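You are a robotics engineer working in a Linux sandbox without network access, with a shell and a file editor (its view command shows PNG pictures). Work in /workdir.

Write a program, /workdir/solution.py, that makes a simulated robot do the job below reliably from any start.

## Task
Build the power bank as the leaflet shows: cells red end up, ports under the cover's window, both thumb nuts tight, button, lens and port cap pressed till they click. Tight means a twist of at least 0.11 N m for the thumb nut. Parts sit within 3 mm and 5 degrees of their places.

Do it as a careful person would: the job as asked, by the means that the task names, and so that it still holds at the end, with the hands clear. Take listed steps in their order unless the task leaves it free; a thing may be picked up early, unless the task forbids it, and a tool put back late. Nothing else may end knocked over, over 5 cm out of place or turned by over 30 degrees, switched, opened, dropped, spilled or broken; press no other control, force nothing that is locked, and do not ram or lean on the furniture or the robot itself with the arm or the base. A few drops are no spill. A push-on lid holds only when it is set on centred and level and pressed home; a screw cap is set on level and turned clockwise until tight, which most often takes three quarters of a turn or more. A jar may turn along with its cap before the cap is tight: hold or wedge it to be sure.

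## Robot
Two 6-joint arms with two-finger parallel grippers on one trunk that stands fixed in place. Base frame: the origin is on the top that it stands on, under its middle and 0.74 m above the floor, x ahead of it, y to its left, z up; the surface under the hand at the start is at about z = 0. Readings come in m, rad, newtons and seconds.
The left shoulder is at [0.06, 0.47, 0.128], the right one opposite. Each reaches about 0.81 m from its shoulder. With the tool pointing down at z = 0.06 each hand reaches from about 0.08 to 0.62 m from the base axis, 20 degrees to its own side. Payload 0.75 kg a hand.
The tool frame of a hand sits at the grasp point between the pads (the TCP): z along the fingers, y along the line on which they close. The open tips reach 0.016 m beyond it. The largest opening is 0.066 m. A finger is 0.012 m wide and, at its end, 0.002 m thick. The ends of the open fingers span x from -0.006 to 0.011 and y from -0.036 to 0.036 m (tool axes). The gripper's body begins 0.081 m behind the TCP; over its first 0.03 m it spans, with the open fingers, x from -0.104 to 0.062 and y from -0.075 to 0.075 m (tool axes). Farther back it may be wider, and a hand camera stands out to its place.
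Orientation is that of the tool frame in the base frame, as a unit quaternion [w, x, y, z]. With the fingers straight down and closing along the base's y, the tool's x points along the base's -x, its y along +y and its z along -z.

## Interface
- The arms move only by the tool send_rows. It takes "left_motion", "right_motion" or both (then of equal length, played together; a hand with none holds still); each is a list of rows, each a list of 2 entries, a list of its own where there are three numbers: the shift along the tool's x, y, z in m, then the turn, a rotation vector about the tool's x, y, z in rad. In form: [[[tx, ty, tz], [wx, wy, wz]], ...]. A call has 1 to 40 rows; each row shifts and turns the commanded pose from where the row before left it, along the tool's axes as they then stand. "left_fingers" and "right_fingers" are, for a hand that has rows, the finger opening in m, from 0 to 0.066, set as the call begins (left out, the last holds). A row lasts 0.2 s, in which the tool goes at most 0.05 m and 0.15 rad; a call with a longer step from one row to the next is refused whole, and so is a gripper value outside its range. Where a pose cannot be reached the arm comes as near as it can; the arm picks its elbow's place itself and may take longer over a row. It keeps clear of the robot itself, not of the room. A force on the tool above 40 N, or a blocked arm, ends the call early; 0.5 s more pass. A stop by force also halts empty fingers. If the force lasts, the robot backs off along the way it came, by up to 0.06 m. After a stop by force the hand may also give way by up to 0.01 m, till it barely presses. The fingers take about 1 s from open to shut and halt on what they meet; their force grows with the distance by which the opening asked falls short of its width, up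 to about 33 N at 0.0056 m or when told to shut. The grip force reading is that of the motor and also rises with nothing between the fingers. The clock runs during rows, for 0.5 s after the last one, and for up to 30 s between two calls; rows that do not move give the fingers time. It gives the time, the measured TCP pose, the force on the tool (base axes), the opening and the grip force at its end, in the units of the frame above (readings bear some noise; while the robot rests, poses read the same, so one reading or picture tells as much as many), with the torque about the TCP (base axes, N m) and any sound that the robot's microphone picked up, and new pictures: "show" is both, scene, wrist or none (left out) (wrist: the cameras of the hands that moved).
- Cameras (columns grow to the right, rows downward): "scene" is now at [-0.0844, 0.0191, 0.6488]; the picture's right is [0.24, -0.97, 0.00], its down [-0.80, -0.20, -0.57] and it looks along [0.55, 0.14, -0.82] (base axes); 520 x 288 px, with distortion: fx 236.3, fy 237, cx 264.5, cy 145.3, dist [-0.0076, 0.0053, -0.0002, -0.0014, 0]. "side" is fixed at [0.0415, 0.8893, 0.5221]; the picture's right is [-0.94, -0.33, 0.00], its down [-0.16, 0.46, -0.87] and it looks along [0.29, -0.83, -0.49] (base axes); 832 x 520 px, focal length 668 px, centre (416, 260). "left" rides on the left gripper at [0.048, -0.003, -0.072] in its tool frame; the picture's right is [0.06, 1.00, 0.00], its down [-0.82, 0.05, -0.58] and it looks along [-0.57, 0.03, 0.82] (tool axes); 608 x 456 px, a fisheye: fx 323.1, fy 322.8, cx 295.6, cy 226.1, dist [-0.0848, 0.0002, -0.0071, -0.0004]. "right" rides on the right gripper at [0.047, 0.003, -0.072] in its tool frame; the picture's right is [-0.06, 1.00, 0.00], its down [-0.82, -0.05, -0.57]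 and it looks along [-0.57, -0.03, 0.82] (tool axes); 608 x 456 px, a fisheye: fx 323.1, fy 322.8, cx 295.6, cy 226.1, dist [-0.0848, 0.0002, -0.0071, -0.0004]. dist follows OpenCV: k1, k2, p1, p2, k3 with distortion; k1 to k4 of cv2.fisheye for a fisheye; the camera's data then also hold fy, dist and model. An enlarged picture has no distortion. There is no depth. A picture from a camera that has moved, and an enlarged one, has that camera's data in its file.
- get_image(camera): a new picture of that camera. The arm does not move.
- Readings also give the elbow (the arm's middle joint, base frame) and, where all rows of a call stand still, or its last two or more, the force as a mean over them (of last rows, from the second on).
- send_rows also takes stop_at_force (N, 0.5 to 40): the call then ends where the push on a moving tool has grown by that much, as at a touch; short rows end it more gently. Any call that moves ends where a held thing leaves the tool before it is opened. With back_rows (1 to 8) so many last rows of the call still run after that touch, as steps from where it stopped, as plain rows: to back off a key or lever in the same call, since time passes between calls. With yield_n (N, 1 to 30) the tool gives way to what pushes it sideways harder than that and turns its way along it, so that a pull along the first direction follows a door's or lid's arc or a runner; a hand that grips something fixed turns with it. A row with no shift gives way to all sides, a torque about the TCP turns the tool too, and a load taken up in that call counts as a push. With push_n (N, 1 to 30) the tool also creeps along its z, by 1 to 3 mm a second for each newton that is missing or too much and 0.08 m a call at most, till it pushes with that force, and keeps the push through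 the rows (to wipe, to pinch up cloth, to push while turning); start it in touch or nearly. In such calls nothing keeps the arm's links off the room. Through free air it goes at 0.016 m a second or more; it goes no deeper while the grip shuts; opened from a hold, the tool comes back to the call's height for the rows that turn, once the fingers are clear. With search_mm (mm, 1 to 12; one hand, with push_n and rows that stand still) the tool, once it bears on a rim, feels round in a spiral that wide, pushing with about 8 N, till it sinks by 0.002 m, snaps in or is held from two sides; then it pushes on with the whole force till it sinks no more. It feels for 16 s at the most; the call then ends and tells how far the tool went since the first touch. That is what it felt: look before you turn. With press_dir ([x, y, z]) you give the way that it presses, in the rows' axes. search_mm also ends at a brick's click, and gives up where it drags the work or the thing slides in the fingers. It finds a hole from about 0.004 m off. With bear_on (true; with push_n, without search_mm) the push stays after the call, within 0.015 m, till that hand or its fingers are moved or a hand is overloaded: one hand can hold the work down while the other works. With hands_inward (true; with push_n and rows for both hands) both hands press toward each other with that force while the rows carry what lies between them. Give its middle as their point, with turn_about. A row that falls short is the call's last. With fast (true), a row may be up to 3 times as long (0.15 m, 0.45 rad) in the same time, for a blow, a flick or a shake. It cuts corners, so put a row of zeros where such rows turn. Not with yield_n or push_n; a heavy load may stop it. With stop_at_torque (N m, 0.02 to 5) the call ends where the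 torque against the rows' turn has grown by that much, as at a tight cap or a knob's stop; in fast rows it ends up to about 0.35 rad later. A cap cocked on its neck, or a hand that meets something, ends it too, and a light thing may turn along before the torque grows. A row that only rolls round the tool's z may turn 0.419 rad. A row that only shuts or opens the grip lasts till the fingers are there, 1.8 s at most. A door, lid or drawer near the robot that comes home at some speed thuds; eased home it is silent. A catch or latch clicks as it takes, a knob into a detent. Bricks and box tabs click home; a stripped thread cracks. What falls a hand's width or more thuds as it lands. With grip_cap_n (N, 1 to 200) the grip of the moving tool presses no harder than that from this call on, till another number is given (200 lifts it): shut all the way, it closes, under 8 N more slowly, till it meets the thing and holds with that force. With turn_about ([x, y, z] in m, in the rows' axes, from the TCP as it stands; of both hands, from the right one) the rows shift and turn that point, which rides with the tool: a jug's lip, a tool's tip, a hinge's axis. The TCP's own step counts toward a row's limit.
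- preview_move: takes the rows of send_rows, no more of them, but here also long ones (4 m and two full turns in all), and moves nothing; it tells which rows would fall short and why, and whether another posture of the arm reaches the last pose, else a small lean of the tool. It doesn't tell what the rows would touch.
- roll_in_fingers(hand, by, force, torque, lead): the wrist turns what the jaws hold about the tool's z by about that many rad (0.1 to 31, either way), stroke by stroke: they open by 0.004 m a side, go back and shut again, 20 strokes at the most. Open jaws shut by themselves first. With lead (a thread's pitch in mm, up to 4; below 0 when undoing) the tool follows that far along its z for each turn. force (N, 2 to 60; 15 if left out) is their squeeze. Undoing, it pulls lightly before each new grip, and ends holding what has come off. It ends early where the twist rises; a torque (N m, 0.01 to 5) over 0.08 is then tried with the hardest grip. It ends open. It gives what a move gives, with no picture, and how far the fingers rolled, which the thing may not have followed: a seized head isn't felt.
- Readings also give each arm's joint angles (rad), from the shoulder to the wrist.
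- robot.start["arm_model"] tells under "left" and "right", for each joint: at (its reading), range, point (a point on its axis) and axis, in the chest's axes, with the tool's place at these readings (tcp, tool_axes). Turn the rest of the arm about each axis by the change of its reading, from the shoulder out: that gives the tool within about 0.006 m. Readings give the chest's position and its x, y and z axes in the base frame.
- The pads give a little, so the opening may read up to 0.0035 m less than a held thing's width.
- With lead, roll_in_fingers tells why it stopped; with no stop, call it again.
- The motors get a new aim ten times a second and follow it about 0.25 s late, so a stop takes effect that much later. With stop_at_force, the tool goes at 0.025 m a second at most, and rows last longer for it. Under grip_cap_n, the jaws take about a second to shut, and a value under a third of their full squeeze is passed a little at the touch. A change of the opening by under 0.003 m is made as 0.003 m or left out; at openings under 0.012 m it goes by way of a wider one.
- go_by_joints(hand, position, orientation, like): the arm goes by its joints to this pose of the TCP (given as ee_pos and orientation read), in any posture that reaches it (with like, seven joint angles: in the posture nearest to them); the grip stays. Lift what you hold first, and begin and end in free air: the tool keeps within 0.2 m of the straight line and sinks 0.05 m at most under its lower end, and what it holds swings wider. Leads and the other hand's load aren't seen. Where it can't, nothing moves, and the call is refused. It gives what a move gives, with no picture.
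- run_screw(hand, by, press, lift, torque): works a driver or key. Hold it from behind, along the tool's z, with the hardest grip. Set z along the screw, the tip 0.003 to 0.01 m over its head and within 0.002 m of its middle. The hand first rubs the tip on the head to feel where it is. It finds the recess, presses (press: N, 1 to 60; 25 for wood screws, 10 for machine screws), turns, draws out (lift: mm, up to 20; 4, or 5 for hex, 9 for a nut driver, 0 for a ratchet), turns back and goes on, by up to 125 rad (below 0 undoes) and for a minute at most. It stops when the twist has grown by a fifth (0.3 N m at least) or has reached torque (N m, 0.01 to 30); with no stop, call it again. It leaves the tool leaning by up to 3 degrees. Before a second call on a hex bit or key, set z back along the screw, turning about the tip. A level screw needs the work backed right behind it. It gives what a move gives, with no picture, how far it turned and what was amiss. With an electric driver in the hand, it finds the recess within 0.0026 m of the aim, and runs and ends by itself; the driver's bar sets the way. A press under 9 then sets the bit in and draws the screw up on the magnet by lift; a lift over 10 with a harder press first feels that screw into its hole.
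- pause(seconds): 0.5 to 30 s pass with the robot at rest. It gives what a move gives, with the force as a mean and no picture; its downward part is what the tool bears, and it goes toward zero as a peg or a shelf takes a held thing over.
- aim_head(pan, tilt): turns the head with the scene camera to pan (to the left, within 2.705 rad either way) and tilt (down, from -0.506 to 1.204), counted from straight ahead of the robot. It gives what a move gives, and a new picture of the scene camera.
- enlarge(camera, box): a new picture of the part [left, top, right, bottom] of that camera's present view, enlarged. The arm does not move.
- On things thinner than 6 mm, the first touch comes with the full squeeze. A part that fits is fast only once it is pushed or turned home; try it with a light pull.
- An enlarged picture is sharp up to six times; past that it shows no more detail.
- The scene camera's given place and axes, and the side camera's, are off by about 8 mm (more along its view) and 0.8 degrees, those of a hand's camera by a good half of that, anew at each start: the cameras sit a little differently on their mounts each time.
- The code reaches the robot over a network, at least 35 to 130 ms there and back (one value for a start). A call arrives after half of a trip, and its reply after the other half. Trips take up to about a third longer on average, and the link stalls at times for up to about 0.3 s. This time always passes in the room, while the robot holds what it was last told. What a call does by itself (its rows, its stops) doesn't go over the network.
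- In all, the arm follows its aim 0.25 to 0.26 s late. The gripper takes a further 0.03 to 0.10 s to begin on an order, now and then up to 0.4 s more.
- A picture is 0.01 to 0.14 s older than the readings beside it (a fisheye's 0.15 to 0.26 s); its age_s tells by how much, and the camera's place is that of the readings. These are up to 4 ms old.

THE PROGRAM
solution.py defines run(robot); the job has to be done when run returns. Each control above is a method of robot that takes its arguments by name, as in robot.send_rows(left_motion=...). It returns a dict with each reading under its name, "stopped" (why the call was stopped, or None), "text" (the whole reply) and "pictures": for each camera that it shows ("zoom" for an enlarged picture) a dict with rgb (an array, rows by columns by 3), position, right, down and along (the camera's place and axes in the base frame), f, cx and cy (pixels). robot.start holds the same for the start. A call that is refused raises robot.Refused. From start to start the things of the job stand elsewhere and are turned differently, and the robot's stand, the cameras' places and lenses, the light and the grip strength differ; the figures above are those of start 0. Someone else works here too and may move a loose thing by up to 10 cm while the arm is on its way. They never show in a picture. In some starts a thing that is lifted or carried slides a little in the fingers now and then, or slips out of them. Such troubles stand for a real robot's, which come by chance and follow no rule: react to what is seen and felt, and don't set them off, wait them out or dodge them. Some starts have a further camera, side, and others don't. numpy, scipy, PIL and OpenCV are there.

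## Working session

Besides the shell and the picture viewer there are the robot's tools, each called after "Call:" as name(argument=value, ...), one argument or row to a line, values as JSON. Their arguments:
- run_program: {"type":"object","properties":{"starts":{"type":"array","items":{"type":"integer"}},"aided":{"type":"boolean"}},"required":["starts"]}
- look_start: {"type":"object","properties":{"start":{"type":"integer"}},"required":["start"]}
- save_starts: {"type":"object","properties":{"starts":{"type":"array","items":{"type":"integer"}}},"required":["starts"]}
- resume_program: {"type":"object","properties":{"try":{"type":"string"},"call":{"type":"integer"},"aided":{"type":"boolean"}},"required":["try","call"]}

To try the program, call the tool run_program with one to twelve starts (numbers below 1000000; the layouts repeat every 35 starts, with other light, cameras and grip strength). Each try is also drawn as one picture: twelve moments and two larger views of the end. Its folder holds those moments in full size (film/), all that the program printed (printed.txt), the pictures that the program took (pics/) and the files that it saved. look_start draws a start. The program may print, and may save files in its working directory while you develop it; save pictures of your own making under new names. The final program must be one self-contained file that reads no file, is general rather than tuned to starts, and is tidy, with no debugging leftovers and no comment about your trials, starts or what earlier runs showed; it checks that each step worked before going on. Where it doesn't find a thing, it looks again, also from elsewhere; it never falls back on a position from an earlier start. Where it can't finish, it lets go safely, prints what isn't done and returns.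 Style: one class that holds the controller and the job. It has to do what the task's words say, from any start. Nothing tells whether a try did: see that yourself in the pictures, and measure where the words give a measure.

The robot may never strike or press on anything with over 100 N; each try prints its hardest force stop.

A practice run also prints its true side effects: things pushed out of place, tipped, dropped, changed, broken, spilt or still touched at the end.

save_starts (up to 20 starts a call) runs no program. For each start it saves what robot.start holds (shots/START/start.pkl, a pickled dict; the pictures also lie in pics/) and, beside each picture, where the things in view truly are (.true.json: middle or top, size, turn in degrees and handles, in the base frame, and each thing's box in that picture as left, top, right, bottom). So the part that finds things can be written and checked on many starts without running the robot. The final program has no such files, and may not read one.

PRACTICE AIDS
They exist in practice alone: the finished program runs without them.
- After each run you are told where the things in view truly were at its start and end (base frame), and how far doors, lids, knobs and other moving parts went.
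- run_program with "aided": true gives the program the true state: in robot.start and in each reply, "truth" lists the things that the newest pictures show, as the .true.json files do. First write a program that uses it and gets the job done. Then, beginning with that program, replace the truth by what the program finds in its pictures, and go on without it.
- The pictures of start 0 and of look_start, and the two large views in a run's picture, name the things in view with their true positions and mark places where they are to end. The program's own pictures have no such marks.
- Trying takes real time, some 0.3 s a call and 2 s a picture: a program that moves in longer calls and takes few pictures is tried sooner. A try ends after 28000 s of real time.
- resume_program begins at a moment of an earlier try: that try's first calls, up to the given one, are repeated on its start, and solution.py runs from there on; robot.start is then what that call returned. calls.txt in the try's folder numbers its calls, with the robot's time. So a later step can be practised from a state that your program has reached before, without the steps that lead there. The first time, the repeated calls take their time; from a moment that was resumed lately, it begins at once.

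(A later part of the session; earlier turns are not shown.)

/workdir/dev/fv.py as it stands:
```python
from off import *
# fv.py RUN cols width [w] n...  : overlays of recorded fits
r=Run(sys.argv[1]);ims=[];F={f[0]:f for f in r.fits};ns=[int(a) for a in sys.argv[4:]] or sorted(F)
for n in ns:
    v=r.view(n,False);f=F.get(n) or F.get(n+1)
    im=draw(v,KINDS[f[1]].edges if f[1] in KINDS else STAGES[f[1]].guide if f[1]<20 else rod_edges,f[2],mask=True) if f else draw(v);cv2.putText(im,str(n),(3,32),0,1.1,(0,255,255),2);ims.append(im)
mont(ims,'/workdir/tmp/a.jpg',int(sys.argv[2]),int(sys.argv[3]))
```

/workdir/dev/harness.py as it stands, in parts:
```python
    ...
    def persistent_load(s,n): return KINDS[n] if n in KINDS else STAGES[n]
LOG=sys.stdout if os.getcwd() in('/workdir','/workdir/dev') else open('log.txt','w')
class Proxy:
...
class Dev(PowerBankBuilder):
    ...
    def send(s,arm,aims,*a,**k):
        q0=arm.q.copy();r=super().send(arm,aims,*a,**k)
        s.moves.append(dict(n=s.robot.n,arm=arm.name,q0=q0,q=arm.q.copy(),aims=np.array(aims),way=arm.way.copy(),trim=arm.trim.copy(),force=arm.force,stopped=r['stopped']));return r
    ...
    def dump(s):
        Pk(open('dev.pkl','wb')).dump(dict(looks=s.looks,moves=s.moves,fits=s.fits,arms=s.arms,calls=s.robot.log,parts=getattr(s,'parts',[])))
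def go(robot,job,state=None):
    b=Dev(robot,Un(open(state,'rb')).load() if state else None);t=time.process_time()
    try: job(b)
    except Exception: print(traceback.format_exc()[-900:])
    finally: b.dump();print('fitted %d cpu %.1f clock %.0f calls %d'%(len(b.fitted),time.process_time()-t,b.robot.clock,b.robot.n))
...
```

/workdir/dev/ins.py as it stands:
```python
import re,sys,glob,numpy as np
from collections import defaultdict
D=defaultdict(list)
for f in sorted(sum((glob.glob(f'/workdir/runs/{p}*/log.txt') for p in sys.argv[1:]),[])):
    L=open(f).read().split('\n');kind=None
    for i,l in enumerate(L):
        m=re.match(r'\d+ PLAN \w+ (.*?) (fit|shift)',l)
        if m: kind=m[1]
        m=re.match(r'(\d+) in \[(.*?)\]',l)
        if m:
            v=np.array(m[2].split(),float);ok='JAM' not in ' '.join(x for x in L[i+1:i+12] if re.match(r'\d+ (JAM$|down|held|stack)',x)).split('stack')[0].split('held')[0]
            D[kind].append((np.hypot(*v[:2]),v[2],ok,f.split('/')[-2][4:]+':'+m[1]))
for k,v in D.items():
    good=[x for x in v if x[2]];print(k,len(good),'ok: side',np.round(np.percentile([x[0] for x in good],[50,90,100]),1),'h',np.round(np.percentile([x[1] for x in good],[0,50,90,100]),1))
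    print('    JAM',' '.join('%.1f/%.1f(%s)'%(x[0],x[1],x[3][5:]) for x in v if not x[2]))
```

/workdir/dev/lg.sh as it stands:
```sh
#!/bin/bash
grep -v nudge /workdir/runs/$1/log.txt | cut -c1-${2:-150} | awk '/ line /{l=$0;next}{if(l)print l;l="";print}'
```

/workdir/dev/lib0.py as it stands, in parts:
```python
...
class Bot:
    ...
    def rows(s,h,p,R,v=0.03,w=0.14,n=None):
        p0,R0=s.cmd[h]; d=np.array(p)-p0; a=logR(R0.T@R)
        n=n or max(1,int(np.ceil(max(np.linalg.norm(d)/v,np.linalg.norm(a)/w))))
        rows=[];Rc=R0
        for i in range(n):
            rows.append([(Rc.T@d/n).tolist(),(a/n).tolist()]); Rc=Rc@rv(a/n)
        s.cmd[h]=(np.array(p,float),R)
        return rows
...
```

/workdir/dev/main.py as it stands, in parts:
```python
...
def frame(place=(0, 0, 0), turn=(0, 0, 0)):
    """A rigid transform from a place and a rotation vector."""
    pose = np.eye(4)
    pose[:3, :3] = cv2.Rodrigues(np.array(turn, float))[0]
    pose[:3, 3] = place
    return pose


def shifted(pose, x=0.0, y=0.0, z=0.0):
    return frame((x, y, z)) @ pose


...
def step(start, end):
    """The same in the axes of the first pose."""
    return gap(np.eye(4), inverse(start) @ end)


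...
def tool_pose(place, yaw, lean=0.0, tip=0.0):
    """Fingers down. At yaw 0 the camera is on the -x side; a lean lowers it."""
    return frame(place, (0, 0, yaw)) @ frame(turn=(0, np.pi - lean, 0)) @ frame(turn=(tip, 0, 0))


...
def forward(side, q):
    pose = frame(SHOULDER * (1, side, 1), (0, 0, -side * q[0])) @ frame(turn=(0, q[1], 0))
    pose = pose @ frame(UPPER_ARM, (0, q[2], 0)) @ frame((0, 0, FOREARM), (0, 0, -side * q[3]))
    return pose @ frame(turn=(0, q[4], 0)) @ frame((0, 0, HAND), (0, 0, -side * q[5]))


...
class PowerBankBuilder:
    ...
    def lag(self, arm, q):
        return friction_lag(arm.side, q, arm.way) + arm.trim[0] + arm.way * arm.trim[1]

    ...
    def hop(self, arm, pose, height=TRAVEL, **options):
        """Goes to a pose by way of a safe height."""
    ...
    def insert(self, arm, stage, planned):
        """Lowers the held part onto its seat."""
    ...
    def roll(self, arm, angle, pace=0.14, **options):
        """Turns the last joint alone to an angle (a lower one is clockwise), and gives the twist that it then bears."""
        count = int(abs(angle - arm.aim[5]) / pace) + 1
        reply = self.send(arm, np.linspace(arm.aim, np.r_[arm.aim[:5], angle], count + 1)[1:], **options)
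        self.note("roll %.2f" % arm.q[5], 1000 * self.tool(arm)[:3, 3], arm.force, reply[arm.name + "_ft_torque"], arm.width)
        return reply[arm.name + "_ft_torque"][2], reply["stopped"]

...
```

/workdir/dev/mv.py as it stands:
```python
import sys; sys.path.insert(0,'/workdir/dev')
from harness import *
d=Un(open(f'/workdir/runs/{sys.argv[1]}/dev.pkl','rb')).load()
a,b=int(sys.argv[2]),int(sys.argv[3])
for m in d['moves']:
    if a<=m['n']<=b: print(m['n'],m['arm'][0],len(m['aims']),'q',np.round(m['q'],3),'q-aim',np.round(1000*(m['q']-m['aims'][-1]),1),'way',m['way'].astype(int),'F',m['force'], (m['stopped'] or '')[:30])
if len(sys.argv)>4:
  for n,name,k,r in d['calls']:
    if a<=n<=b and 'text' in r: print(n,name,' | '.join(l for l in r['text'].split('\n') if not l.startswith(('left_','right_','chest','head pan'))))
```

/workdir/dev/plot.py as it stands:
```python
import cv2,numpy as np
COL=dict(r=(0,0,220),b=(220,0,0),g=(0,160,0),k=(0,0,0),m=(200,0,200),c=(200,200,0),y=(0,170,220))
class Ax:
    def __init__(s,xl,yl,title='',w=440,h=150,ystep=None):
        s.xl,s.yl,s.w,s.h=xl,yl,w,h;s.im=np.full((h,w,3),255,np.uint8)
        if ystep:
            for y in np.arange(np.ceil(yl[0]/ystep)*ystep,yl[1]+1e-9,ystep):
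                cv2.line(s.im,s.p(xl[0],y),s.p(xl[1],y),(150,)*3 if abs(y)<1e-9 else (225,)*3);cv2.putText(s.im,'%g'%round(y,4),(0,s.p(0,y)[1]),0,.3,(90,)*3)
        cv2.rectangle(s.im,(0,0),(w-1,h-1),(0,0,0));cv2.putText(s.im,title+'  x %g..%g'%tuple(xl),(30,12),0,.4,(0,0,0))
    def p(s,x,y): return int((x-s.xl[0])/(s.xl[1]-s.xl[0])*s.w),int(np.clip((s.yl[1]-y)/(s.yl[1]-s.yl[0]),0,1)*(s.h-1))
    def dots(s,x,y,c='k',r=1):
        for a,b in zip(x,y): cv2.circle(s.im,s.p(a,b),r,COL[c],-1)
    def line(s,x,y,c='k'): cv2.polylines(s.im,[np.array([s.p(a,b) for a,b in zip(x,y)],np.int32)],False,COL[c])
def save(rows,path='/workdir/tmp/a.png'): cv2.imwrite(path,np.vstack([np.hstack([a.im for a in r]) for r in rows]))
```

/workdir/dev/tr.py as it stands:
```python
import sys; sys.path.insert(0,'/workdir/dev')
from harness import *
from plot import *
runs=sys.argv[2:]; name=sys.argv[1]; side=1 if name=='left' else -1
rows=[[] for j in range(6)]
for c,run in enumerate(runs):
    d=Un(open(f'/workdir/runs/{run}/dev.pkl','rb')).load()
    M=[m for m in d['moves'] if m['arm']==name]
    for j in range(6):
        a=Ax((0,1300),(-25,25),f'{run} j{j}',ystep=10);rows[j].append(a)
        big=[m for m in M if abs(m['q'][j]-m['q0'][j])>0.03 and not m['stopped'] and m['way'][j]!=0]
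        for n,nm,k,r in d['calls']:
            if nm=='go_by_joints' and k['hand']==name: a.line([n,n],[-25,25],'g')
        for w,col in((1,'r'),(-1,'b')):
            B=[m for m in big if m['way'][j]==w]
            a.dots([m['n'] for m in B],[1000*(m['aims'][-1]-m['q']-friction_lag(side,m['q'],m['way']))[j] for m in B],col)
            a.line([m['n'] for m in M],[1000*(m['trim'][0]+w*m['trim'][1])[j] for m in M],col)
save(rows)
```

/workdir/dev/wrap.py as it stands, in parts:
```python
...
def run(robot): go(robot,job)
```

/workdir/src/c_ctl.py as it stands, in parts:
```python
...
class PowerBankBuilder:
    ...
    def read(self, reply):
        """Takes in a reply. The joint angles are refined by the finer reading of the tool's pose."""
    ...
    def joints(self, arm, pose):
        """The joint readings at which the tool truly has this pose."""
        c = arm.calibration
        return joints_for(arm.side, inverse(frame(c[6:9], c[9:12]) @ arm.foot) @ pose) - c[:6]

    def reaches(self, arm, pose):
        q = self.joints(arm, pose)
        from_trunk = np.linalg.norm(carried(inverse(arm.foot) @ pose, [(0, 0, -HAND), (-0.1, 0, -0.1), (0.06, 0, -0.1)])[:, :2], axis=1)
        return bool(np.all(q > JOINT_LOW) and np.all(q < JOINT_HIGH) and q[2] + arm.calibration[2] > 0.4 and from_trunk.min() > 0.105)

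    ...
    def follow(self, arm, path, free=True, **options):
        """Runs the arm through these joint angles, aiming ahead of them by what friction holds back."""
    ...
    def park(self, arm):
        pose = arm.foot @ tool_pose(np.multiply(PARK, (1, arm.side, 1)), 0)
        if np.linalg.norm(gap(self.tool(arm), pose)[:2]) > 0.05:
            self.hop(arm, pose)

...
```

```bash
cd /workdir && sort -n tmp/mem.txt | tail -1; dev/lg.sh 039_start48 200 | awk '/== 4:/{f=1} f' | grep -v level | sed 's/from plan.*//' | cut -c1-170 | awk '$1<=450 || $1>=540 && $1<=660'| head -120
```

```text
1510
285 PLAN left cell fit 4.5 alpha 16 [281.55 327.3    8.  ] [317.96 202.2   28.18] tilts 16 16
289 measure cell [-0.29  0.43  0.89 -2.39  3.96 -0.87] 1.0 0.96
292 line 1 [ 0.91 -0.06  0.04] -1.6
293 at grip [-0.59 -0.16  0.36  0.44  2.53 -8.08]
294 shut 0.0169 29.8 [-0.7   0.11  0.18  4.04  4.02 -6.15]
301 held cell [  1.08  -5.41  -0.48 -84.31  -8.78   0.01] 1.0 
302 stack [-0.16 -0.11  0.19  0.   -0.   -4.61] 0.91 23
309 line 1 [-0.05 -0.32  0.01] -0.7
310 in [ 1.51  0.33 -3.24  9.16  0.4  -1.75] [-6.1  6.5  7.1]
311 stir [ 1.85 -0.28 -3.62  6.44  1.53  0.23] [ 2.7 -2.8 13.8]
312 down [  3.88  -3.08  11.35 -17.97 -20.22   1.26] [ 2.2 -5.5 24.8] 0.0169
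312 JAM
317 held cell [  1.47  -4.62  -0.28  -6.94 -28.52   0.12] 0.54 
318 stack [-0.69  0.41  0.18  0.   -0.   -1.43] 0.0 24
325 line 3 [0.01 0.5  0.03] 0.1
326 in [-0.57  2.13 -7.33 19.08 19.73  5.6 ] [-5.4  7.8 -1.3]
327 down [ 3.58  4.27  0.47  8.42 -7.72 -2.55] [3.4 0.3 7.4] 0.0169
327 JAM
332 held cell [  0.71  -0.69   0.    -4.93 -10.15  -0.04] 0.59 
333 stack [ 0.19 -1.73  0.18  0.   -0.   -8.74] 0.5 11
341 line 3 [ 0.52 -0.43 -0.01] -0.1
342 in [ 1.05  0.63 -7.69 19.72 17.52 -1.37] [-3.3  5.6  0.2]
343 down [ 3.89  1.49  1.62  7.24 -5.8   1.47] [5.1 1.5 7.3] 0.0169
343 JAM
348 held cell [  0.64  -0.63   3.06 -12.95  -1.6    0.1 ] 0.67 
349 stack [ 0.2  -0.6   0.18  0.   -0.   -7.05] 0.42 6
355 line 2 [0.09 0.16 0.05] 0.5
356 in [-1.76  1.69 -6.77 18.01 19.73  9.66] [-5.7  8.  -0.2]
357 down [ 4.11  2.5   0.88  6.36 -8.13 -0.03] [5.  0.4 6.8] 0.0169
357 JAM
362 held cell [ 0.29  0.01  3.93 -6.55  7.54  0.07] 0.73 
363 stack [-1.56  1.08  0.18 -0.   -0.    3.6 ] 0.5 11
368 line 1 [ 0.42 -0.12  0.  ] 1.2
369 in [ 0.21  3.17 -8.33 22.42 15.51 -2.96] [-6.8  8.  -1. ]
369 JAM
374 held cell [-0.07  0.03 -0.12 -0.64  0.2   0.  ] 0.76 
375 stack [-1.2  -0.28  0.18  0.   -0.   -0.16] 0.5 11
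384 line 3 [ 0.41 -0.52  0.05] 0.7
385 in [ 0.71 -0.46 -7.74 15.91 21.37  7.41] [-5.6  8.8 -1.5]
386 down [ 4.42  3.65  0.42 10.61 -8.93  3.64] [5.6 0.9 5.8] 0.0169
386 JAM
388 MISHAP it does not go in
394 held cell [-0.06 -0.24  0.41 -1.6   1.9   0.01] 0.66 
397 line 1 [-0.42  0.81 -0.04] -1.5
398 set [  3.65  -0.35   5.27  -3.47 -33.5   -8.67] [-3.1  2.  15.2]
446 identify cell [302.   312.5   16.89] ['cell t93 y74 z18 0.58 22', 'cell t91 y-106 z16 0.54 16', 'cell t4 y133 z40 0.09 -182']
446 survey case 361 394 54 y0 t0; cover 417 10 23 y0 t0; plate 251 10 22 y-0 t0; board 331 10 21 y-0 t0; cell 293 255 40 y161 t0; cell 300 440 40 y153 t0; cell 300 389 40
446 PLAN left cell fit 4.4 alpha 16 [292.52 254.99   8.  ] [317.96 202.2   28.18] tilts 16 16
450 measure cell [-0.67  0.45  0.54  1.76  4.31  1.9 ] 0.91 0.82
540 line 0 [ 0.13  0.74 -0.  ] -0.5
541 at grip [-0.87 -0.28 -0.46  0.44 -3.95  1.42]
542 shut 0.0169 28.9 [-0.95 -0.18 -0.13 -0.54 -2.65  1.02]
547 held cell [-0.57  0.15 -0.25  5.51  3.48 -0.05] 0.98 
550 line 1 [ 0.6  -0.3   0.05] -0.9
551 set [ 0.75 -0.53  0.22  3.84 -0.46  7.74] [-8.   5.9  5.9]
562 identify cell [430.73 329.27  40.5 ] ['cell t1 y-179 z41 0.69 86', 'cell t92 y178 z16 0.02 -138', 'cell t89 y1 z18 0.02 -178']
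562 PLAN left cell fit 4.2 alpha 16 [430.58 328.49   8.  ] [296.27 180.04  28.06] tilts 16 16
566 measure cell [ 0.39 -0.48  0.77 -0.93  0.94 -0.79] 1.0 0.93
569 line 1 [ 0.88 -0.38 -0.01] -1.4
570 at grip [ 0.8  -0.2   1.37  0.19  6.48  1.24]
571 shut 0.0169 28.9 [ 0.91 -0.12  1.37 -0.65  5.51  2.84]
578 held cell [  0.15  -0.16   0.85 -17.12  -9.97  -0.01] 0.93 
579 stack [-0.78 -0.78  0.11  0.   -0.    3.75] 1.0 31
586 line 2 [ 0.01 -0.24 -0.01] -0.4
587 in [-1.03  1.66 -7.98 15.43 11.56 -3.34] [-2.5  5.  -0.2]
588 down [ 0.35  1.12 -0.51  5.7   3.23  3.55] [ 0.3 -0.1  6.1] 0.0169
594 stack [-1.13 -0.23 -0.02  0.   -0.    4.46] 1.0 48
594 inspect cell [ 0.34 -0.03 -0.37 -0.82 -8.38 -0.66] 0.66
594 PLAN left case shift 4.5 alpha 0 [361.43 393.92   8.  ] [130. -10.   0.] tilts 0 0
598 measure case [ 0.4  -0.35  0.16 -0.15  0.26  1.89] 0.99 1.0
601 line 1 [ 0.54 -0.09 -0.05] 0.8
602 at grip [ 0.26  0.62  0.58 -6.08  8.44 12.31]
603 shut 0.0578 13.4 [ 0.18  0.06  1.27 -0.91  8.62  5.82]
608 held case [ 0.17 -0.74  0.34 -9.47  3.38  5.79] 0.97 
612 line 2 [-0.1   0.44  0.03] -3.2
613 set [-0.23  1.68 -0.08  1.77  1.44  6.47] [-1.3  5.1  5.9]
615 MISHAP there is no room for the fingers
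655 survey cover 418 10 23 y0 t0; plate 251 10 22 y-0 t0; board 331 10 21 y-0 t0; cell 301 313 17 y74 t90; port cap 431 170 16 y0 t0; button 472 -148 6 y-137 t0; lens 413
655 MISHAP there is no room for the fingers
```

```bash
cd /workdir && python3 dev/fv.py 039_start48 4 400 289 301 302 317 318 332 333 394
```

```text
(no output)
```

View /workdir/tmp/a.jpg

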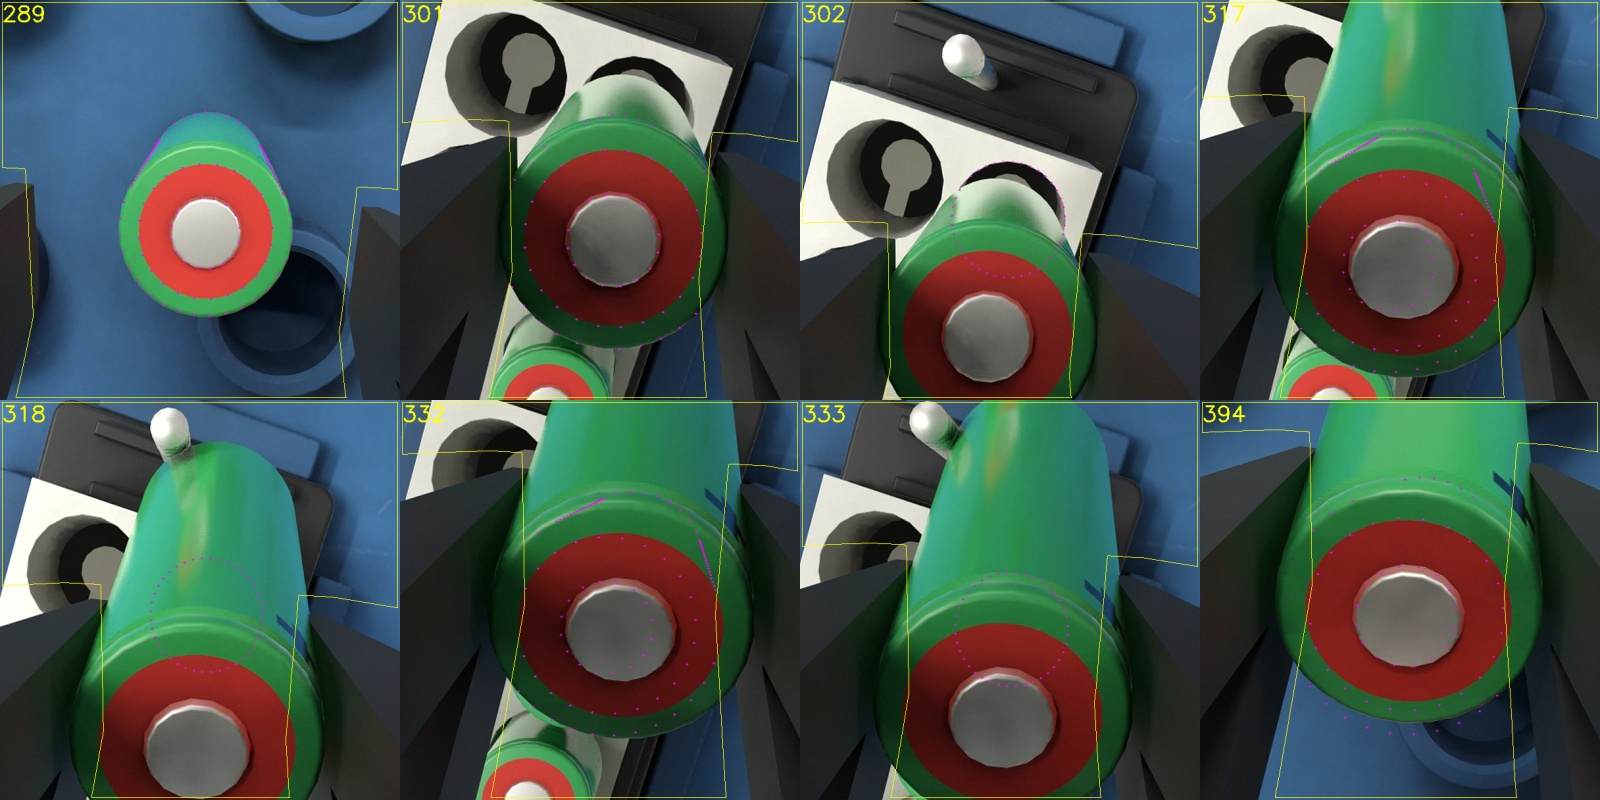

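```bash
cd /workdir && python3 dev/ins.py 039; awk '$1>=420 && $1<=440' runs/039_start52/log.txt | cut -c1-170;  python3 dev/mv.py 039_start52 422 438 t | cut -c1-220
```

```text
cage 8 ok: side [0.9 1.4 1.8] h [-5.2 -4.6 -3.4 -1.4]
    JAM 
cell 62 ok: side [1.  1.4 2.3] h [-9.1 -7.3 -6.2  0.6]
    JAM 3.1/0.8(44:326) 2.1/-0.4(46:329) 1.5/-3.2(48:310) 2.2/-7.3(48:326) 1.2/-7.7(48:342) 2.4/-6.8(48:356) 3.2/-8.3(48:369) 0.8/-7.7(48:385) 1.5/0.1(52:336) 3.2/1.2(53:248)
plate 6 ok: side [0.5 0.8 0.9] h [-7.2 -6.1 -5.2 -4.6]
    JAM 
spacer 12 ok: side [0.5 0.9 1.3] h [-7.6 -6.3 -5.4  0.7]
    JAM 2.0/0.7(53:571)
board 6 ok: side [0.4 0.7 0.9] h [-7.4 -6.6 -5.9 -5.8]
    JAM 
case 6 ok: side [0.8 1.3 1.3] h [-8.4 -7.  -6.1 -6. ]
    JAM 
cover 6 ok: side [0.6 1.1 1.1] h [-8.1 -6.5 -5.8 -5.3]
    JAM 
thumb nut 12 ok: side [0.6 0.8 1.3] h [-7.  -5.9 -1.1 -0.2]
    JAM 
button 6 ok: side [0.5 0.7 0.8] h [-5.8 -5.2 -4.7 -4.4]
    JAM 
lens 6 ok: side [0.4 0.8 0.9] h [-5.4 -5.  -2.4 -2.3]
    JAM 
port cap 6 ok: side [0.6 0.8 1. ] h [-2.6 -2.4 -2.  -1.7]
    JAM 
424 stack [ 0.36 -0.02 -0.09  0.   -0.    4.55] 1.0 48
424 inspect cell [ 0.27  0.47 -0.28  1.57 -6.97 -0.5 ] 0.66
424   level [np.float64(-46.6)]
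424   level [np.float64(3.2)]
424 PLAN left cell shift 3.2 alpha 50 [203.8  494.3    8.89] [370. 310.   8.] tilts 40 50
428 measure cell [ 0.22 -0.9  -0.06  1.7   1.08  3.61] 0.74 0.77
430    nudge [0. 0. 0. 0. 0. 0.] [ 3.17  0.25  0.09  4.21 -4.91 -6.21]
430 line 0 [-11.54 -65.81   0.1 ] 52.9
431    nudge [  24.06   96.82  102.79   53.21 -327.57 -168.12] [  0.04   2.21   6.3    1.47 -22.66  -9.21]
431 line 1 [-11.12 -60.75   0.1 ] 49.5
432    nudge [  24.02   94.61   96.49   51.74 -304.91 -158.9 ] [ 0.58  0.24  0.49  0.81 -1.77 -0.01]
432 line 2 [-10.94 -60.43   0.11] 49.3
433    nudge [  23.44   94.37   96.     50.93 -303.14 -158.89] [ 0.4   0.25  0.26  0.23 -0.12 -0.09]
433 line 3 [-10.9  -60.54   0.1 ] 49.3
434    nudge [  23.04   94.13   95.74   50.7  -303.02 -158.8 ] [-0.08  0.02  0.33 -0.24 -0.08 -0.07]
434 line 4 [-10.97 -60.61   0.1 ] 49.2
435    nudge [  23.12   94.11   95.41   50.94 -302.94 -158.73] [ 0.16 -0.17  0.36  0.07  0.19  0.01]
435 line 5 [-10.98 -60.81   0.1 ] 49.3
436    nudge [  22.96   94.28   95.06   50.87 -303.13 -158.74] [ 0.13  1.33 -0.02  0.04 -0.02 -0.18]
436 line 6 [-10.97 -60.81   0.1 ] 49.1
437    nudge [  22.83   92.95   95.07   50.83 -303.11 -158.56] [ 0.46  0.38  0.95 -0.27 -0.6  -0.07]
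437 line 7 [-11.05 -60.99   0.1 ] 49.0
437 MISHAP the hand does not get over it
425 l 26 q [-1.34 -0.38  2.58  0.51  1.5   0.66] q-aim [ -29.1 -181.6  -81.8  -28.   242.9  103.3] way [0 0 0 0 0 0] F [0.6 1.2 6.8] 
429 l 3 q [-1.34 -0.37  2.6   0.51  1.45  0.65] q-aim [ -28.6  -97.8 -104.4  -59.8  336.7  175.6] way [0 0 0 0 0 0] F [-0.5  0.8  6. ] 
430 l 6 q [-1.34 -0.37  2.6   0.52  1.45  0.64] q-aim [ 3.2  7.3  6.5  4.2 -4.9 -6.2] way [0 0 0 0 0 0] F [0.8 3.4 0.3] 
431 l 6 q [-1.34 -0.36  2.6   0.52  1.43  0.63] q-aim [-21.7 -95.5 -98.  -47.5 300.  152.7] way [0 0 0 0 0 0] F [0.2 2.2 4.7] 
432 l 6 q [-1.34 -0.36  2.6   0.52  1.42  0.63] q-aim [-24.3 -95.3 -97.6 -50.9 303.1 158.9] way [0 0 0 0 0 0] F [-1.4  2.1  5. ] 
433 l 6 q [-1.34 -0.36  2.6   0.52  1.42  0.63] q-aim [-23.9 -95.  -97.3 -50.7 303.  158.8] way [0 0 0 0 0 0] F [-1.9  1.   4.8] 
434 l 6 q [-1.34 -0.36  2.6   0.52  1.42  0.63] q-aim [-23.9 -95.  -97.  -50.9 302.9 158.7] way [0 0 0 0 0 0] F [-1.9  1.5  4.9] 
435 l 6 q [-1.34 -0.36  2.6   0.52  1.42  0.63] q-aim [-23.8 -95.2 -96.6 -50.9 303.1 158.7] way [0 0 0 0 0 0] F [-1.8  1.4  4.3] 
436 l 6 q [-1.34 -0.36  2.6   0.52  1.42  0.63] q-aim [-23.7 -93.8 -96.6 -50.8 303.1 158.6] way [0 0 0 0 0 0] F [-2.5  0.8  4.3] 
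437 l 6 q [-1.34 -0.36  2.6   0.52  1.42  0.63] q-aim [-23.2 -93.5 -95.7 -51.1 302.5 158.5] way [0 0 0 0 0 0] F [-1.9  0.7  3.7] 
438 l 1 q [-1.34 -0.36  2.6   0.52  1.42  0.63] q-aim [0. 0. 0. 0. 0. 0.] way [0 0 0 0 0 0] F [-1.1  0.6  3.2] 
422 pause clock: 612.3
423 get_image taken
424 enlarge 1.15 times; it has an f, cx and cy of its own
425 send_rows clock: 620.1 | left hand out of reach, approached as far as the arm can: row 25 (row 25: the arm would meet the robot's body; short by 0.025 m and 0.0 rad) | left joints allow a turn about the tool's z of: 
426 pause clock: 621.2
427 get_image taken
428 enlarge 4.06 times; it has an f, cx and cy of its own
429 send_rows clock: 622.2 | left hand out of reach, approached as far as the arm can: row 1 (row 1: the arm would meet the robot's body; short by 0.025 m and 0.07 rad) | left joints allow a turn about the tool's z of: [
430 send_rows clock: 624.0 | left joints allow a turn about the tool's z of: [3.665, -2.269]
431 send_rows clock: 624.8 | left hand out of reach, approached as far as the arm can: row 1 (row 1: the arm would meet the robot's body; short by 0.023 m and 0.052 rad) | left joints allow a turn about the tool's z of: 
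432 send_rows clock: 625.6 | left hand out of reach, approached as far as the arm can: row 1 (row 1: the arm would meet the robot's body; short by 0.024 m and 0.052 rad) | left joints allow a turn about the tool's z of: 
433 send_rows clock: 626.4 | left hand out of reach, approached as far as the arm can: row 1 (row 1: the arm would meet the robot's body; short by 0.025 m and 0.052 rad) | left joints allow a turn about the tool's z of: 
434 send_rows clock: 627.1 | left hand out of reach, approached as far as the arm can: row 1 (row 1: the arm would meet the robot's body; short by 0.026 m and 0.052 rad) | left joints allow a turn about the tool's z of: 
435 send_rows clock: 628.0 | left hand out of reach, approached as far as the arm can: row 1 (row 1: the arm would meet the robot's body; short by 0.025 m and 0.052 rad) | left joints allow a turn about the tool's z of: 
436 send_rows clock: 628.7 | left hand out of reach, approached as far as the arm can: row 1 (row 1: the arm would meet the robot's body; short by 0.026 m and 0.052 rad) | left joints allow a turn about the tool's z of: 
437 send_rows clock: 629.5 | left hand out of reach, approached as far as the arm can: row 1 (row 1: the arm would meet the robot's body; short by 0.025 m and 0.052 rad) | left joints allow a turn about the tool's z of: 
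438 send_rows clock: 630.3 | left joints allow a turn about the tool's z of: [0.524, -2.269]
```

```bash
cd /workdir && awk '$1>=1014 && $1<=1030' runs/039_start47/log.txt | cut -c1-150;  python3 dev/mv.py 039_start47 1014 1030 | cut -c1-220; grep -h "stopped" runs/039*/log.txt | grep -v torque | cut -c1-150
```

```text
1016 stack [ -0.72  -0.93   0.01  -0.01  -0.02 -18.22] 0.97 185
1016 inspect thumb nut [-0.35  0.68  0.9   1.35  7.62 23.38] 1.0
1016   level [np.float64(-999.5)]
1016   level [np.float64(4.7)]
1016 PLAN right button shift 4.7 alpha 0 [ 431.14 -139.16    8.  ] [290.  10.   8.] tilts 0 0
1021 measure button [ 0.1  -0.38 -0.8  -0.01 -0.59 -0.02] 1.0 1.0
1023    nudge [0. 0. 0. 0. 0. 0.] [ 0.3  -0.17  8.38  6.6   2.12  5.09]
1023 line 0 [-2.86 -0.53 -0.01] -4.8
1024    nudge [  0.   -10.45   0.    -6.76 -12.32   0.  ] [  0.99 -16.09   9.78  -6.62 -13.97  -2.75]
1024 line 1 [-2.24 -1.05  0.03] 0.0
1025    nudge [ -2.16  14.8  -25.65   2.77  22.69   1.83] [ -4.5   12.04 -12.82   2.75  21.64   4.24]
1025 line 2 [-2.05 -2.88 -0.02] -2.1
1026    nudge [  0.    -0.     0.     5.7  -15.92   0.  ] [  0.19   0.26  12.97   3.9  -17.13  -0.73]
1026 line 3 [-2.57 -2.24 -0.03] -5.7
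1027    nudge [  0.   -12.38   0.     1.34 -15.99   0.  ] [ -0.06 -18.9   11.1   -1.13 -13.41   1.44]
1027 line 4 [-2.67 -2.6  -0.03] 0.1
1028    nudge [  0.     0.     0.     2.58 -17.28   0.  ] [ -0.25  -0.09  11.27   3.23 -19.47  -1.47]
1028 line 5 [-2.21 -1.65 -0.03] -2.9
1029    nudge [  2.46  21.48 -48.16  -5.98  51.07  -1.65] [  4.44  18.01 -33.09  -0.01  49.51  -2.01]
1029 line 6 [-4.35 -0.68 -0.  ] -2.4
1030    nudge [  0.    -0.     0.   -10.85 -18.45   0.  ] [  0.05  -0.04  13.49 -13.84 -18.11  -0.14]
1030 line 7 [-2.8  -2.74  0.03] -6.0
1030 MISHAP the hand does not get over it
1017 l 11 q [ 0.19 -0.26  1.8  -0.05  1.63  0.21] q-aim [ 3.9 27.9  9.6 -4.6 -4.5  5.6] way [-1 -1 -1  1  1 -1] F [ 1.8 -1.7 -7.4] 
1018 r 12 q [0.63 0.47 1.49 0.04 1.19 0.53] q-aim [-3.3  3.5  6.6  4.2  1.  -8.9] way [ 1  1  1 -1 -1  1] F [2.2 0.1 4.9] 
1022 r 3 q [0.63 0.47 1.53 0.04 1.1  0.53] q-aim [-2.3  2.9  9.4  1.6 -5.4 -9. ] way [ 1  1  1 -1 -1  1] F [3.2 0.6 4.7] 
1023 r 6 q [0.63 0.47 1.54 0.05 1.1  0.53] q-aim [-2.  21.6 17.1  5.2 -8.2 -2. ] way [1 0 0 0 0 0] F [ 6.9  4.3 -0.4] 
1024 r 6 q [0.63 0.46 1.55 0.04 1.09 0.53] q-aim [-1.  36.2 18.5  5.4 -9.9 -4.8] way [ 1 -1  0  0  0  0] F [10.1  6.9 -3.8] 
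1025 r 6 q [0.62 0.47 1.54 0.04 1.11 0.53] q-aim [  1.3  -1.4  27.3   5.3 -10.9  -2.4] way [-1  1 -1  0  0  0] F [-12.9  -7.9   0.2] 
1026 r 6 q [0.62 0.47 1.55 0.05 1.09 0.53] q-aim [  1.5  21.8  21.7   3.5 -12.2  -3.1] way [-1  0  0  0  0  0] F [ 1.2  0.3 -2.2] 
1027 r 6 q [0.62 0.45 1.56 0.05 1.08 0.53] q-aim [ 1.5 35.2 19.8  1.1 -9.6 -1.7] way [-1 -1  0  0  0  0] F [ 7.3  5.3 -4.7] 
1028 r 6 q [0.62 0.45 1.57 0.05 1.06 0.53] q-aim [  1.2  21.5  20.    1.7 -11.8  -3.1] way [-1  0  0  0  0  0] F [ 0.3  0.7 -2.2] 
1029 r 6 q [0.63 0.47 1.54 0.05 1.11 0.53] q-aim [ -1.5  -2.1  29.6   7.7 -13.3  -3.5] way [ 1  1 -1  0  0  0] F [-11.2  -7.8  -0.8] 
1030 r 6 q [0.63 0.47 1.55 0.04 1.09 0.53] q-aim [ -1.4  21.5  22.2   4.7 -13.   -3.6] way [1 0 0 0 0 0] F [ 0.8  0.4 -3.5] 
  [1059] stopped: stopped in row 2 (left hand): the force on the tool passed its limit at 40 N (the readings are from after the stop); the commanded p
1059 TEXT {'heard': 'snap'} clock: 1771.7 | left joints allow a turn about the tool's z of: [2.269, -3.665] | heard: snap | stops so far: 1, the harde
```

```bash
cd /workdir && python3 - <<'EOF'
import subprocess,cv2,numpy as np
subprocess.run('python3 dev/tr.py left 039_start47 039_start53',shell=True);a=cv2.imread('tmp/a.png')
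subprocess.run('python3 dev/tr.py right 039_start47 039_start53',shell=True);b=cv2.imread('tmp/a.png')
cv2.imwrite('tmp/a.png',np.hstack([a,b]))
EOF
```

```text
(no output)
```

View /workdir/tmp/a.png

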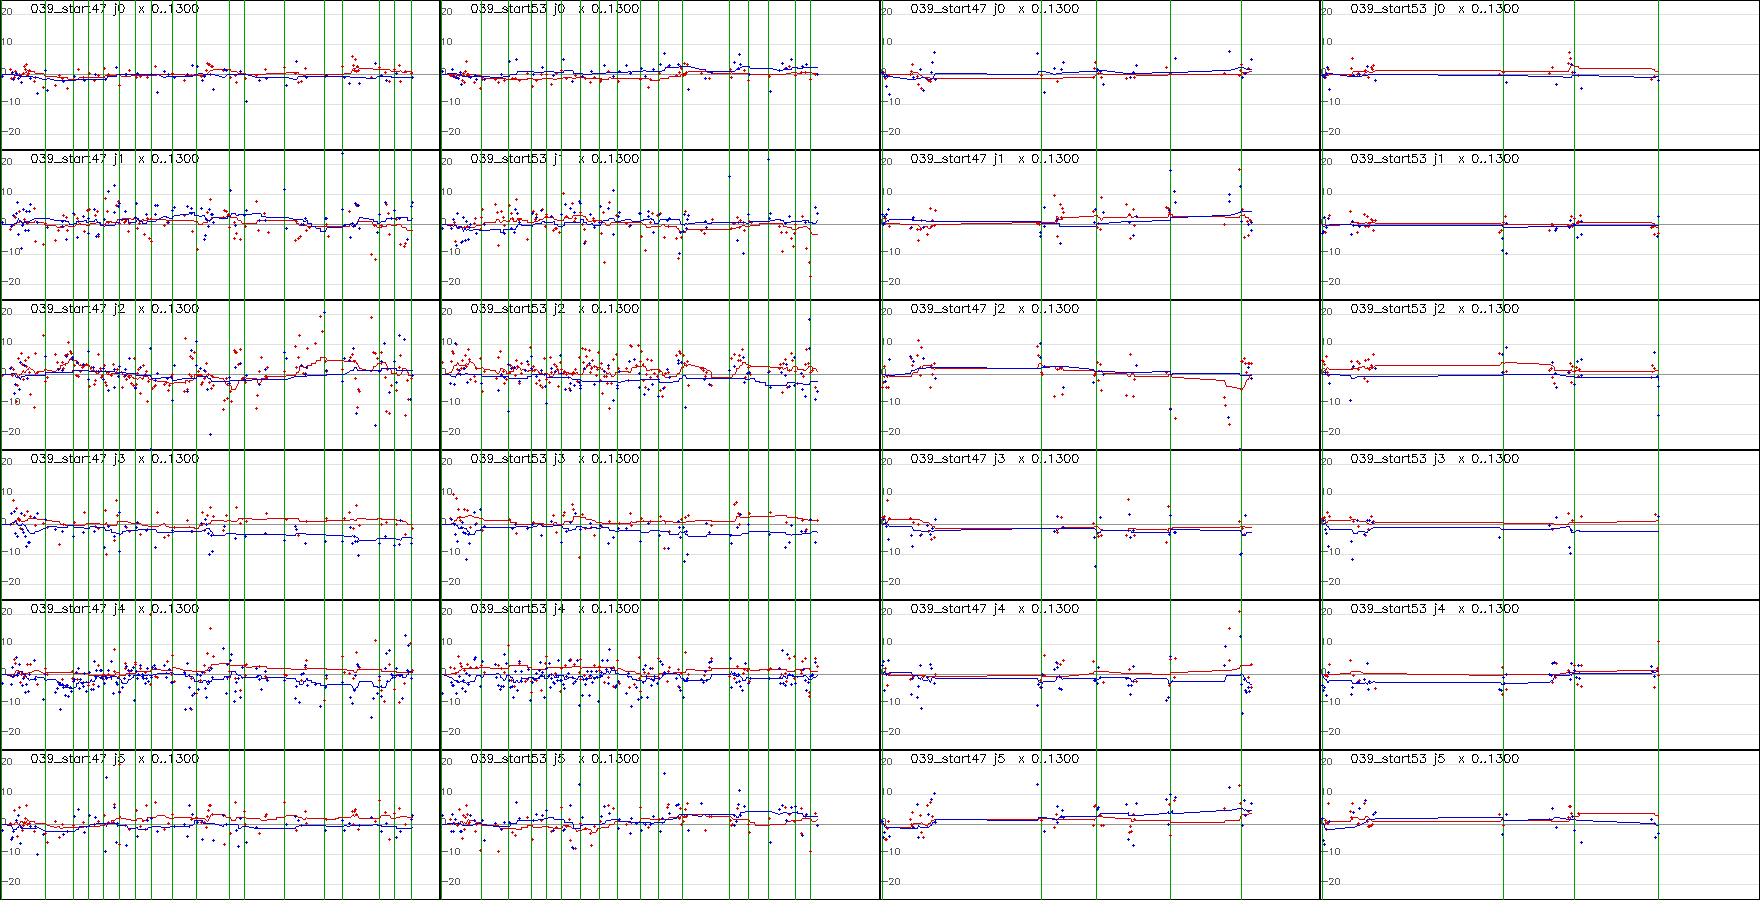

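```bash
cd /workdir && cat > solution.py <<'EOF'
import sys; sys.path.insert(0,'/workdir/dev')
from harness import *
def anchor(b,arm,aim,like):
    pose=forward(arm.side,aim)
    b.read(b.robot.go_by_joints(hand=arm.name,position=pose[:3,3].tolist(),like=np.insert(like,2,0).tolist(),orientation=np.roll(Rotation.from_matrix(pose[:3,:3]).as_quat(),1).tolist()))
    arm.aim,arm.adrift,arm.unanchored=aim,False,0
def settle(b,arm):
    a=arm.aim;amp=np.array([12,45,25,12,14,12])/1000
    b.send(arm,[a+amp*k for k in np.repeat((1,-.85,.7,-.55,.4,-.25,.1,0),2)]);return 1000*(arm.q-a)
def job(b):
    rng=np.random.default_rng(1)
    for a in b.arms: b.park(a)
    arm=b.left
    for place in ((.3,.3,.2),(.31,.17,.19)):
        T=tool_pose(place,-1.0);b.hop(arm,T);q0=b.joints(arm,T)
        for mode in (0,1):
            out=[]
            for i in range(7):
                b.follow(arm,[q0+rng.normal(0,.02,6),q0+rng.normal(0,.01,6)])
                aim=arm.q+b.lag(arm,arm.q);anchor(b,arm,aim,aim if mode else arm.q);out.append(settle(b,arm))
            print(place,mode,'mean',np.mean(out,0),'sd',np.std(out,0))
        out=[settle(b,arm) for i in range(7)];print('  none','mean',np.mean(out,0),'sd',np.std(out,0),out[-1]-out[0])
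    b.hop(arm,tool_pose((.3,.47,.15),0));D=[]
    while len(D)<700:
        ang,r=rng.uniform(-1.2,1.2),rng.uniform(.08,.27)
        T=frame((.06+r*np.cos(ang),.47+r*np.sin(ang),rng.uniform(.01,.09)),(0,0,rng.uniform(-3.2,3.2)))@frame(turn=(0,np.pi-rng.uniform(-1,1),0))
        if not b.reaches(arm,T) or not b.reaches(arm,shifted(T,z=.04)): continue
        q=b.joints(arm,T);last=forward(1,arm.aim);rows=[]
        for k in (.25,.5,.75,1):
            P=forward(1,arm.aim+k*(q-arm.aim));rows.append(step(last,P).reshape(2,3).tolist());last=P
        try: t=b.robot._r.preview_move(left_motion=rows)['text']
        except b.robot.Refused as e: t='REFUSED '+str(e)
        D.append((q,t))
    pickle.dump(D,open('prev.pkl','wb'))
    for q,t in D[:6]: print(t[:400])
def run(robot): go(robot,job)
EOF
```

```text
(no output)
```

Call:
run_program(
  starts=[0],
)

```text
start 0: the program ran to its end; ended at 276 s after 807 calls; force stops 0; side effects: none; picture: runs/040_start0/film.png
truly, at the start (base frame, m): cell cage middle [0.456, 0.183, 0.028], turned -122.0 degrees; cell middle [0.264, 0.478, 0.041], turned 172.0 degrees; cell middle [0.248, 0.39, 0.041], turned -90.0 degrees; cell middle [0.248, 0.34, 0.041], turned -90.0 degrees; cell middle [0.248, 0.29, 0.041], turned -90.0 degrees; cell middle [0.3, 0.44, 0.041], turned -90.0 degrees; cell middle [0.3, 0.39, 0.041], turned -90.0 degrees; cell middle [0.3, 0.34, 0.041], turned -90.0 degrees; cell middle [0.3, 0.29, 0.041], turned -90.0 degrees; contact plate middle [0.251, 0.01, 0.022], turned -90.0 degrees; spacer middle [0.325, -0.149, 0.006], turned -97.0 degrees; spacer middle [0.215, -0.084, 0.014], turned 175.0 degrees; charger board middle [0.331, 0.01, 0.026], turned -90.0 degrees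; orange case middle [0.413, 0.405, 0.054], turned -90.0 degrees; top cover middle [0.418, 0.01, 0.026], turned -90.0 degrees; thumb nut middle [0.241, -0.15, 0.009], turned -64.0 degrees
truly, at the end (base frame, m): cell cage middle [0.456, 0.183, 0.028], turned -122.0 degrees; cell middle [0.264, 0.478, 0.041], turned 172.0 degrees; cell middle [0.248, 0.39, 0.041], turned -90.0 degrees; cell middle [0.248, 0.34, 0.041], turned -90.0 degrees; cell middle [0.248, 0.29, 0.041], turned -90.0 degrees; cell middle [0.3, 0.44, 0.041], turned -90.0 degrees; cell middle [0.3, 0.39, 0.041], turned -90.0 degrees; cell middle [0.3, 0.34, 0.041], turned -90.0 degrees; cell middle [0.3, 0.29, 0.041], turned -90.0 degrees; contact plate middle [0.251, 0.01, 0.022], turned -90.0 degrees; spacer middle [0.325, -0.149, 0.006], turned -97.0 degrees; spacer middle [0.215, -0.084, 0.014], turned 175.0 degrees; charger board middle [0.331, 0.01, 0.026], turned -90.0 degrees; orange case middle [0.413, 0.405, 0.054], turned -90.0 degrees; top cover middle [0.418, 0.01, 0.026], turned -90.0 degrees; thumb nut middle [0.241, -0.15, 0.009], turned -64.0 degrees
(0.3, 0.3, 0.2) 0 mean [ 0.21 13.14  7.69  0.2   0.56 -2.23] sd [1.83 2.59 3.05 0.91 1.63 2.56]
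(0.3, 0.3, 0.2) 1 mean [-0.47 14.14  4.68  0.89  1.4  -1.56] sd [2.88 4.05 5.27 1.24 1.65 4.24]
  none mean [-1.61 15.02  4.71  1.34  2.7  -3.36] sd [2.53 2.51 2.15 0.76 2.07 2.66] [-2.07  2.69 -3.74 -0.9   2.26 -2.65]
(0.31, 0.17, 0.19) 0 mean [-0.97 18.16  3.16 -0.78  2.74  0.14] sd [1.38 4.46 4.11 1.07 2.39 1.65]
(0.31, 0.17, 0.19) 1 mean [ 0.75 16.9   6.6  -0.73  1.95  0.11] sd [1.74 3.04 3.91 1.39 1.81 2.69]
  none mean [-0.55 16.77  5.96  0.74  0.55 -3.23] sd [1.82 3.77 4.1  0.57 1.64 2.57] [-3.6   1.01 -4.38  0.04 -0.88 -3.22]
left hand would fall short: row 4 (row 4: the arm would meet the robot's body; short by 0.04 m and 0.035 rad; no clear posture reaches the last pose from here)
left hand would fall short: row 3, 4 (row 3: the arm would meet the robot's body; short by 0.015 m and 0.227 rad; no clear posture reaches the last pose from here)
every row is in reach
left hand would fall short: row 4 (row 4: the arm would meet the robot's body; short by 0.019 m and 0.524 rad; no clear posture reaches the last pose from here; it does with the tool turned by [-0.436, 0.0, -0.297] rad about the base axes)
every row is in reach
every row is in reach
fitted 0 cpu 2.0 clock 230 calls 107
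```

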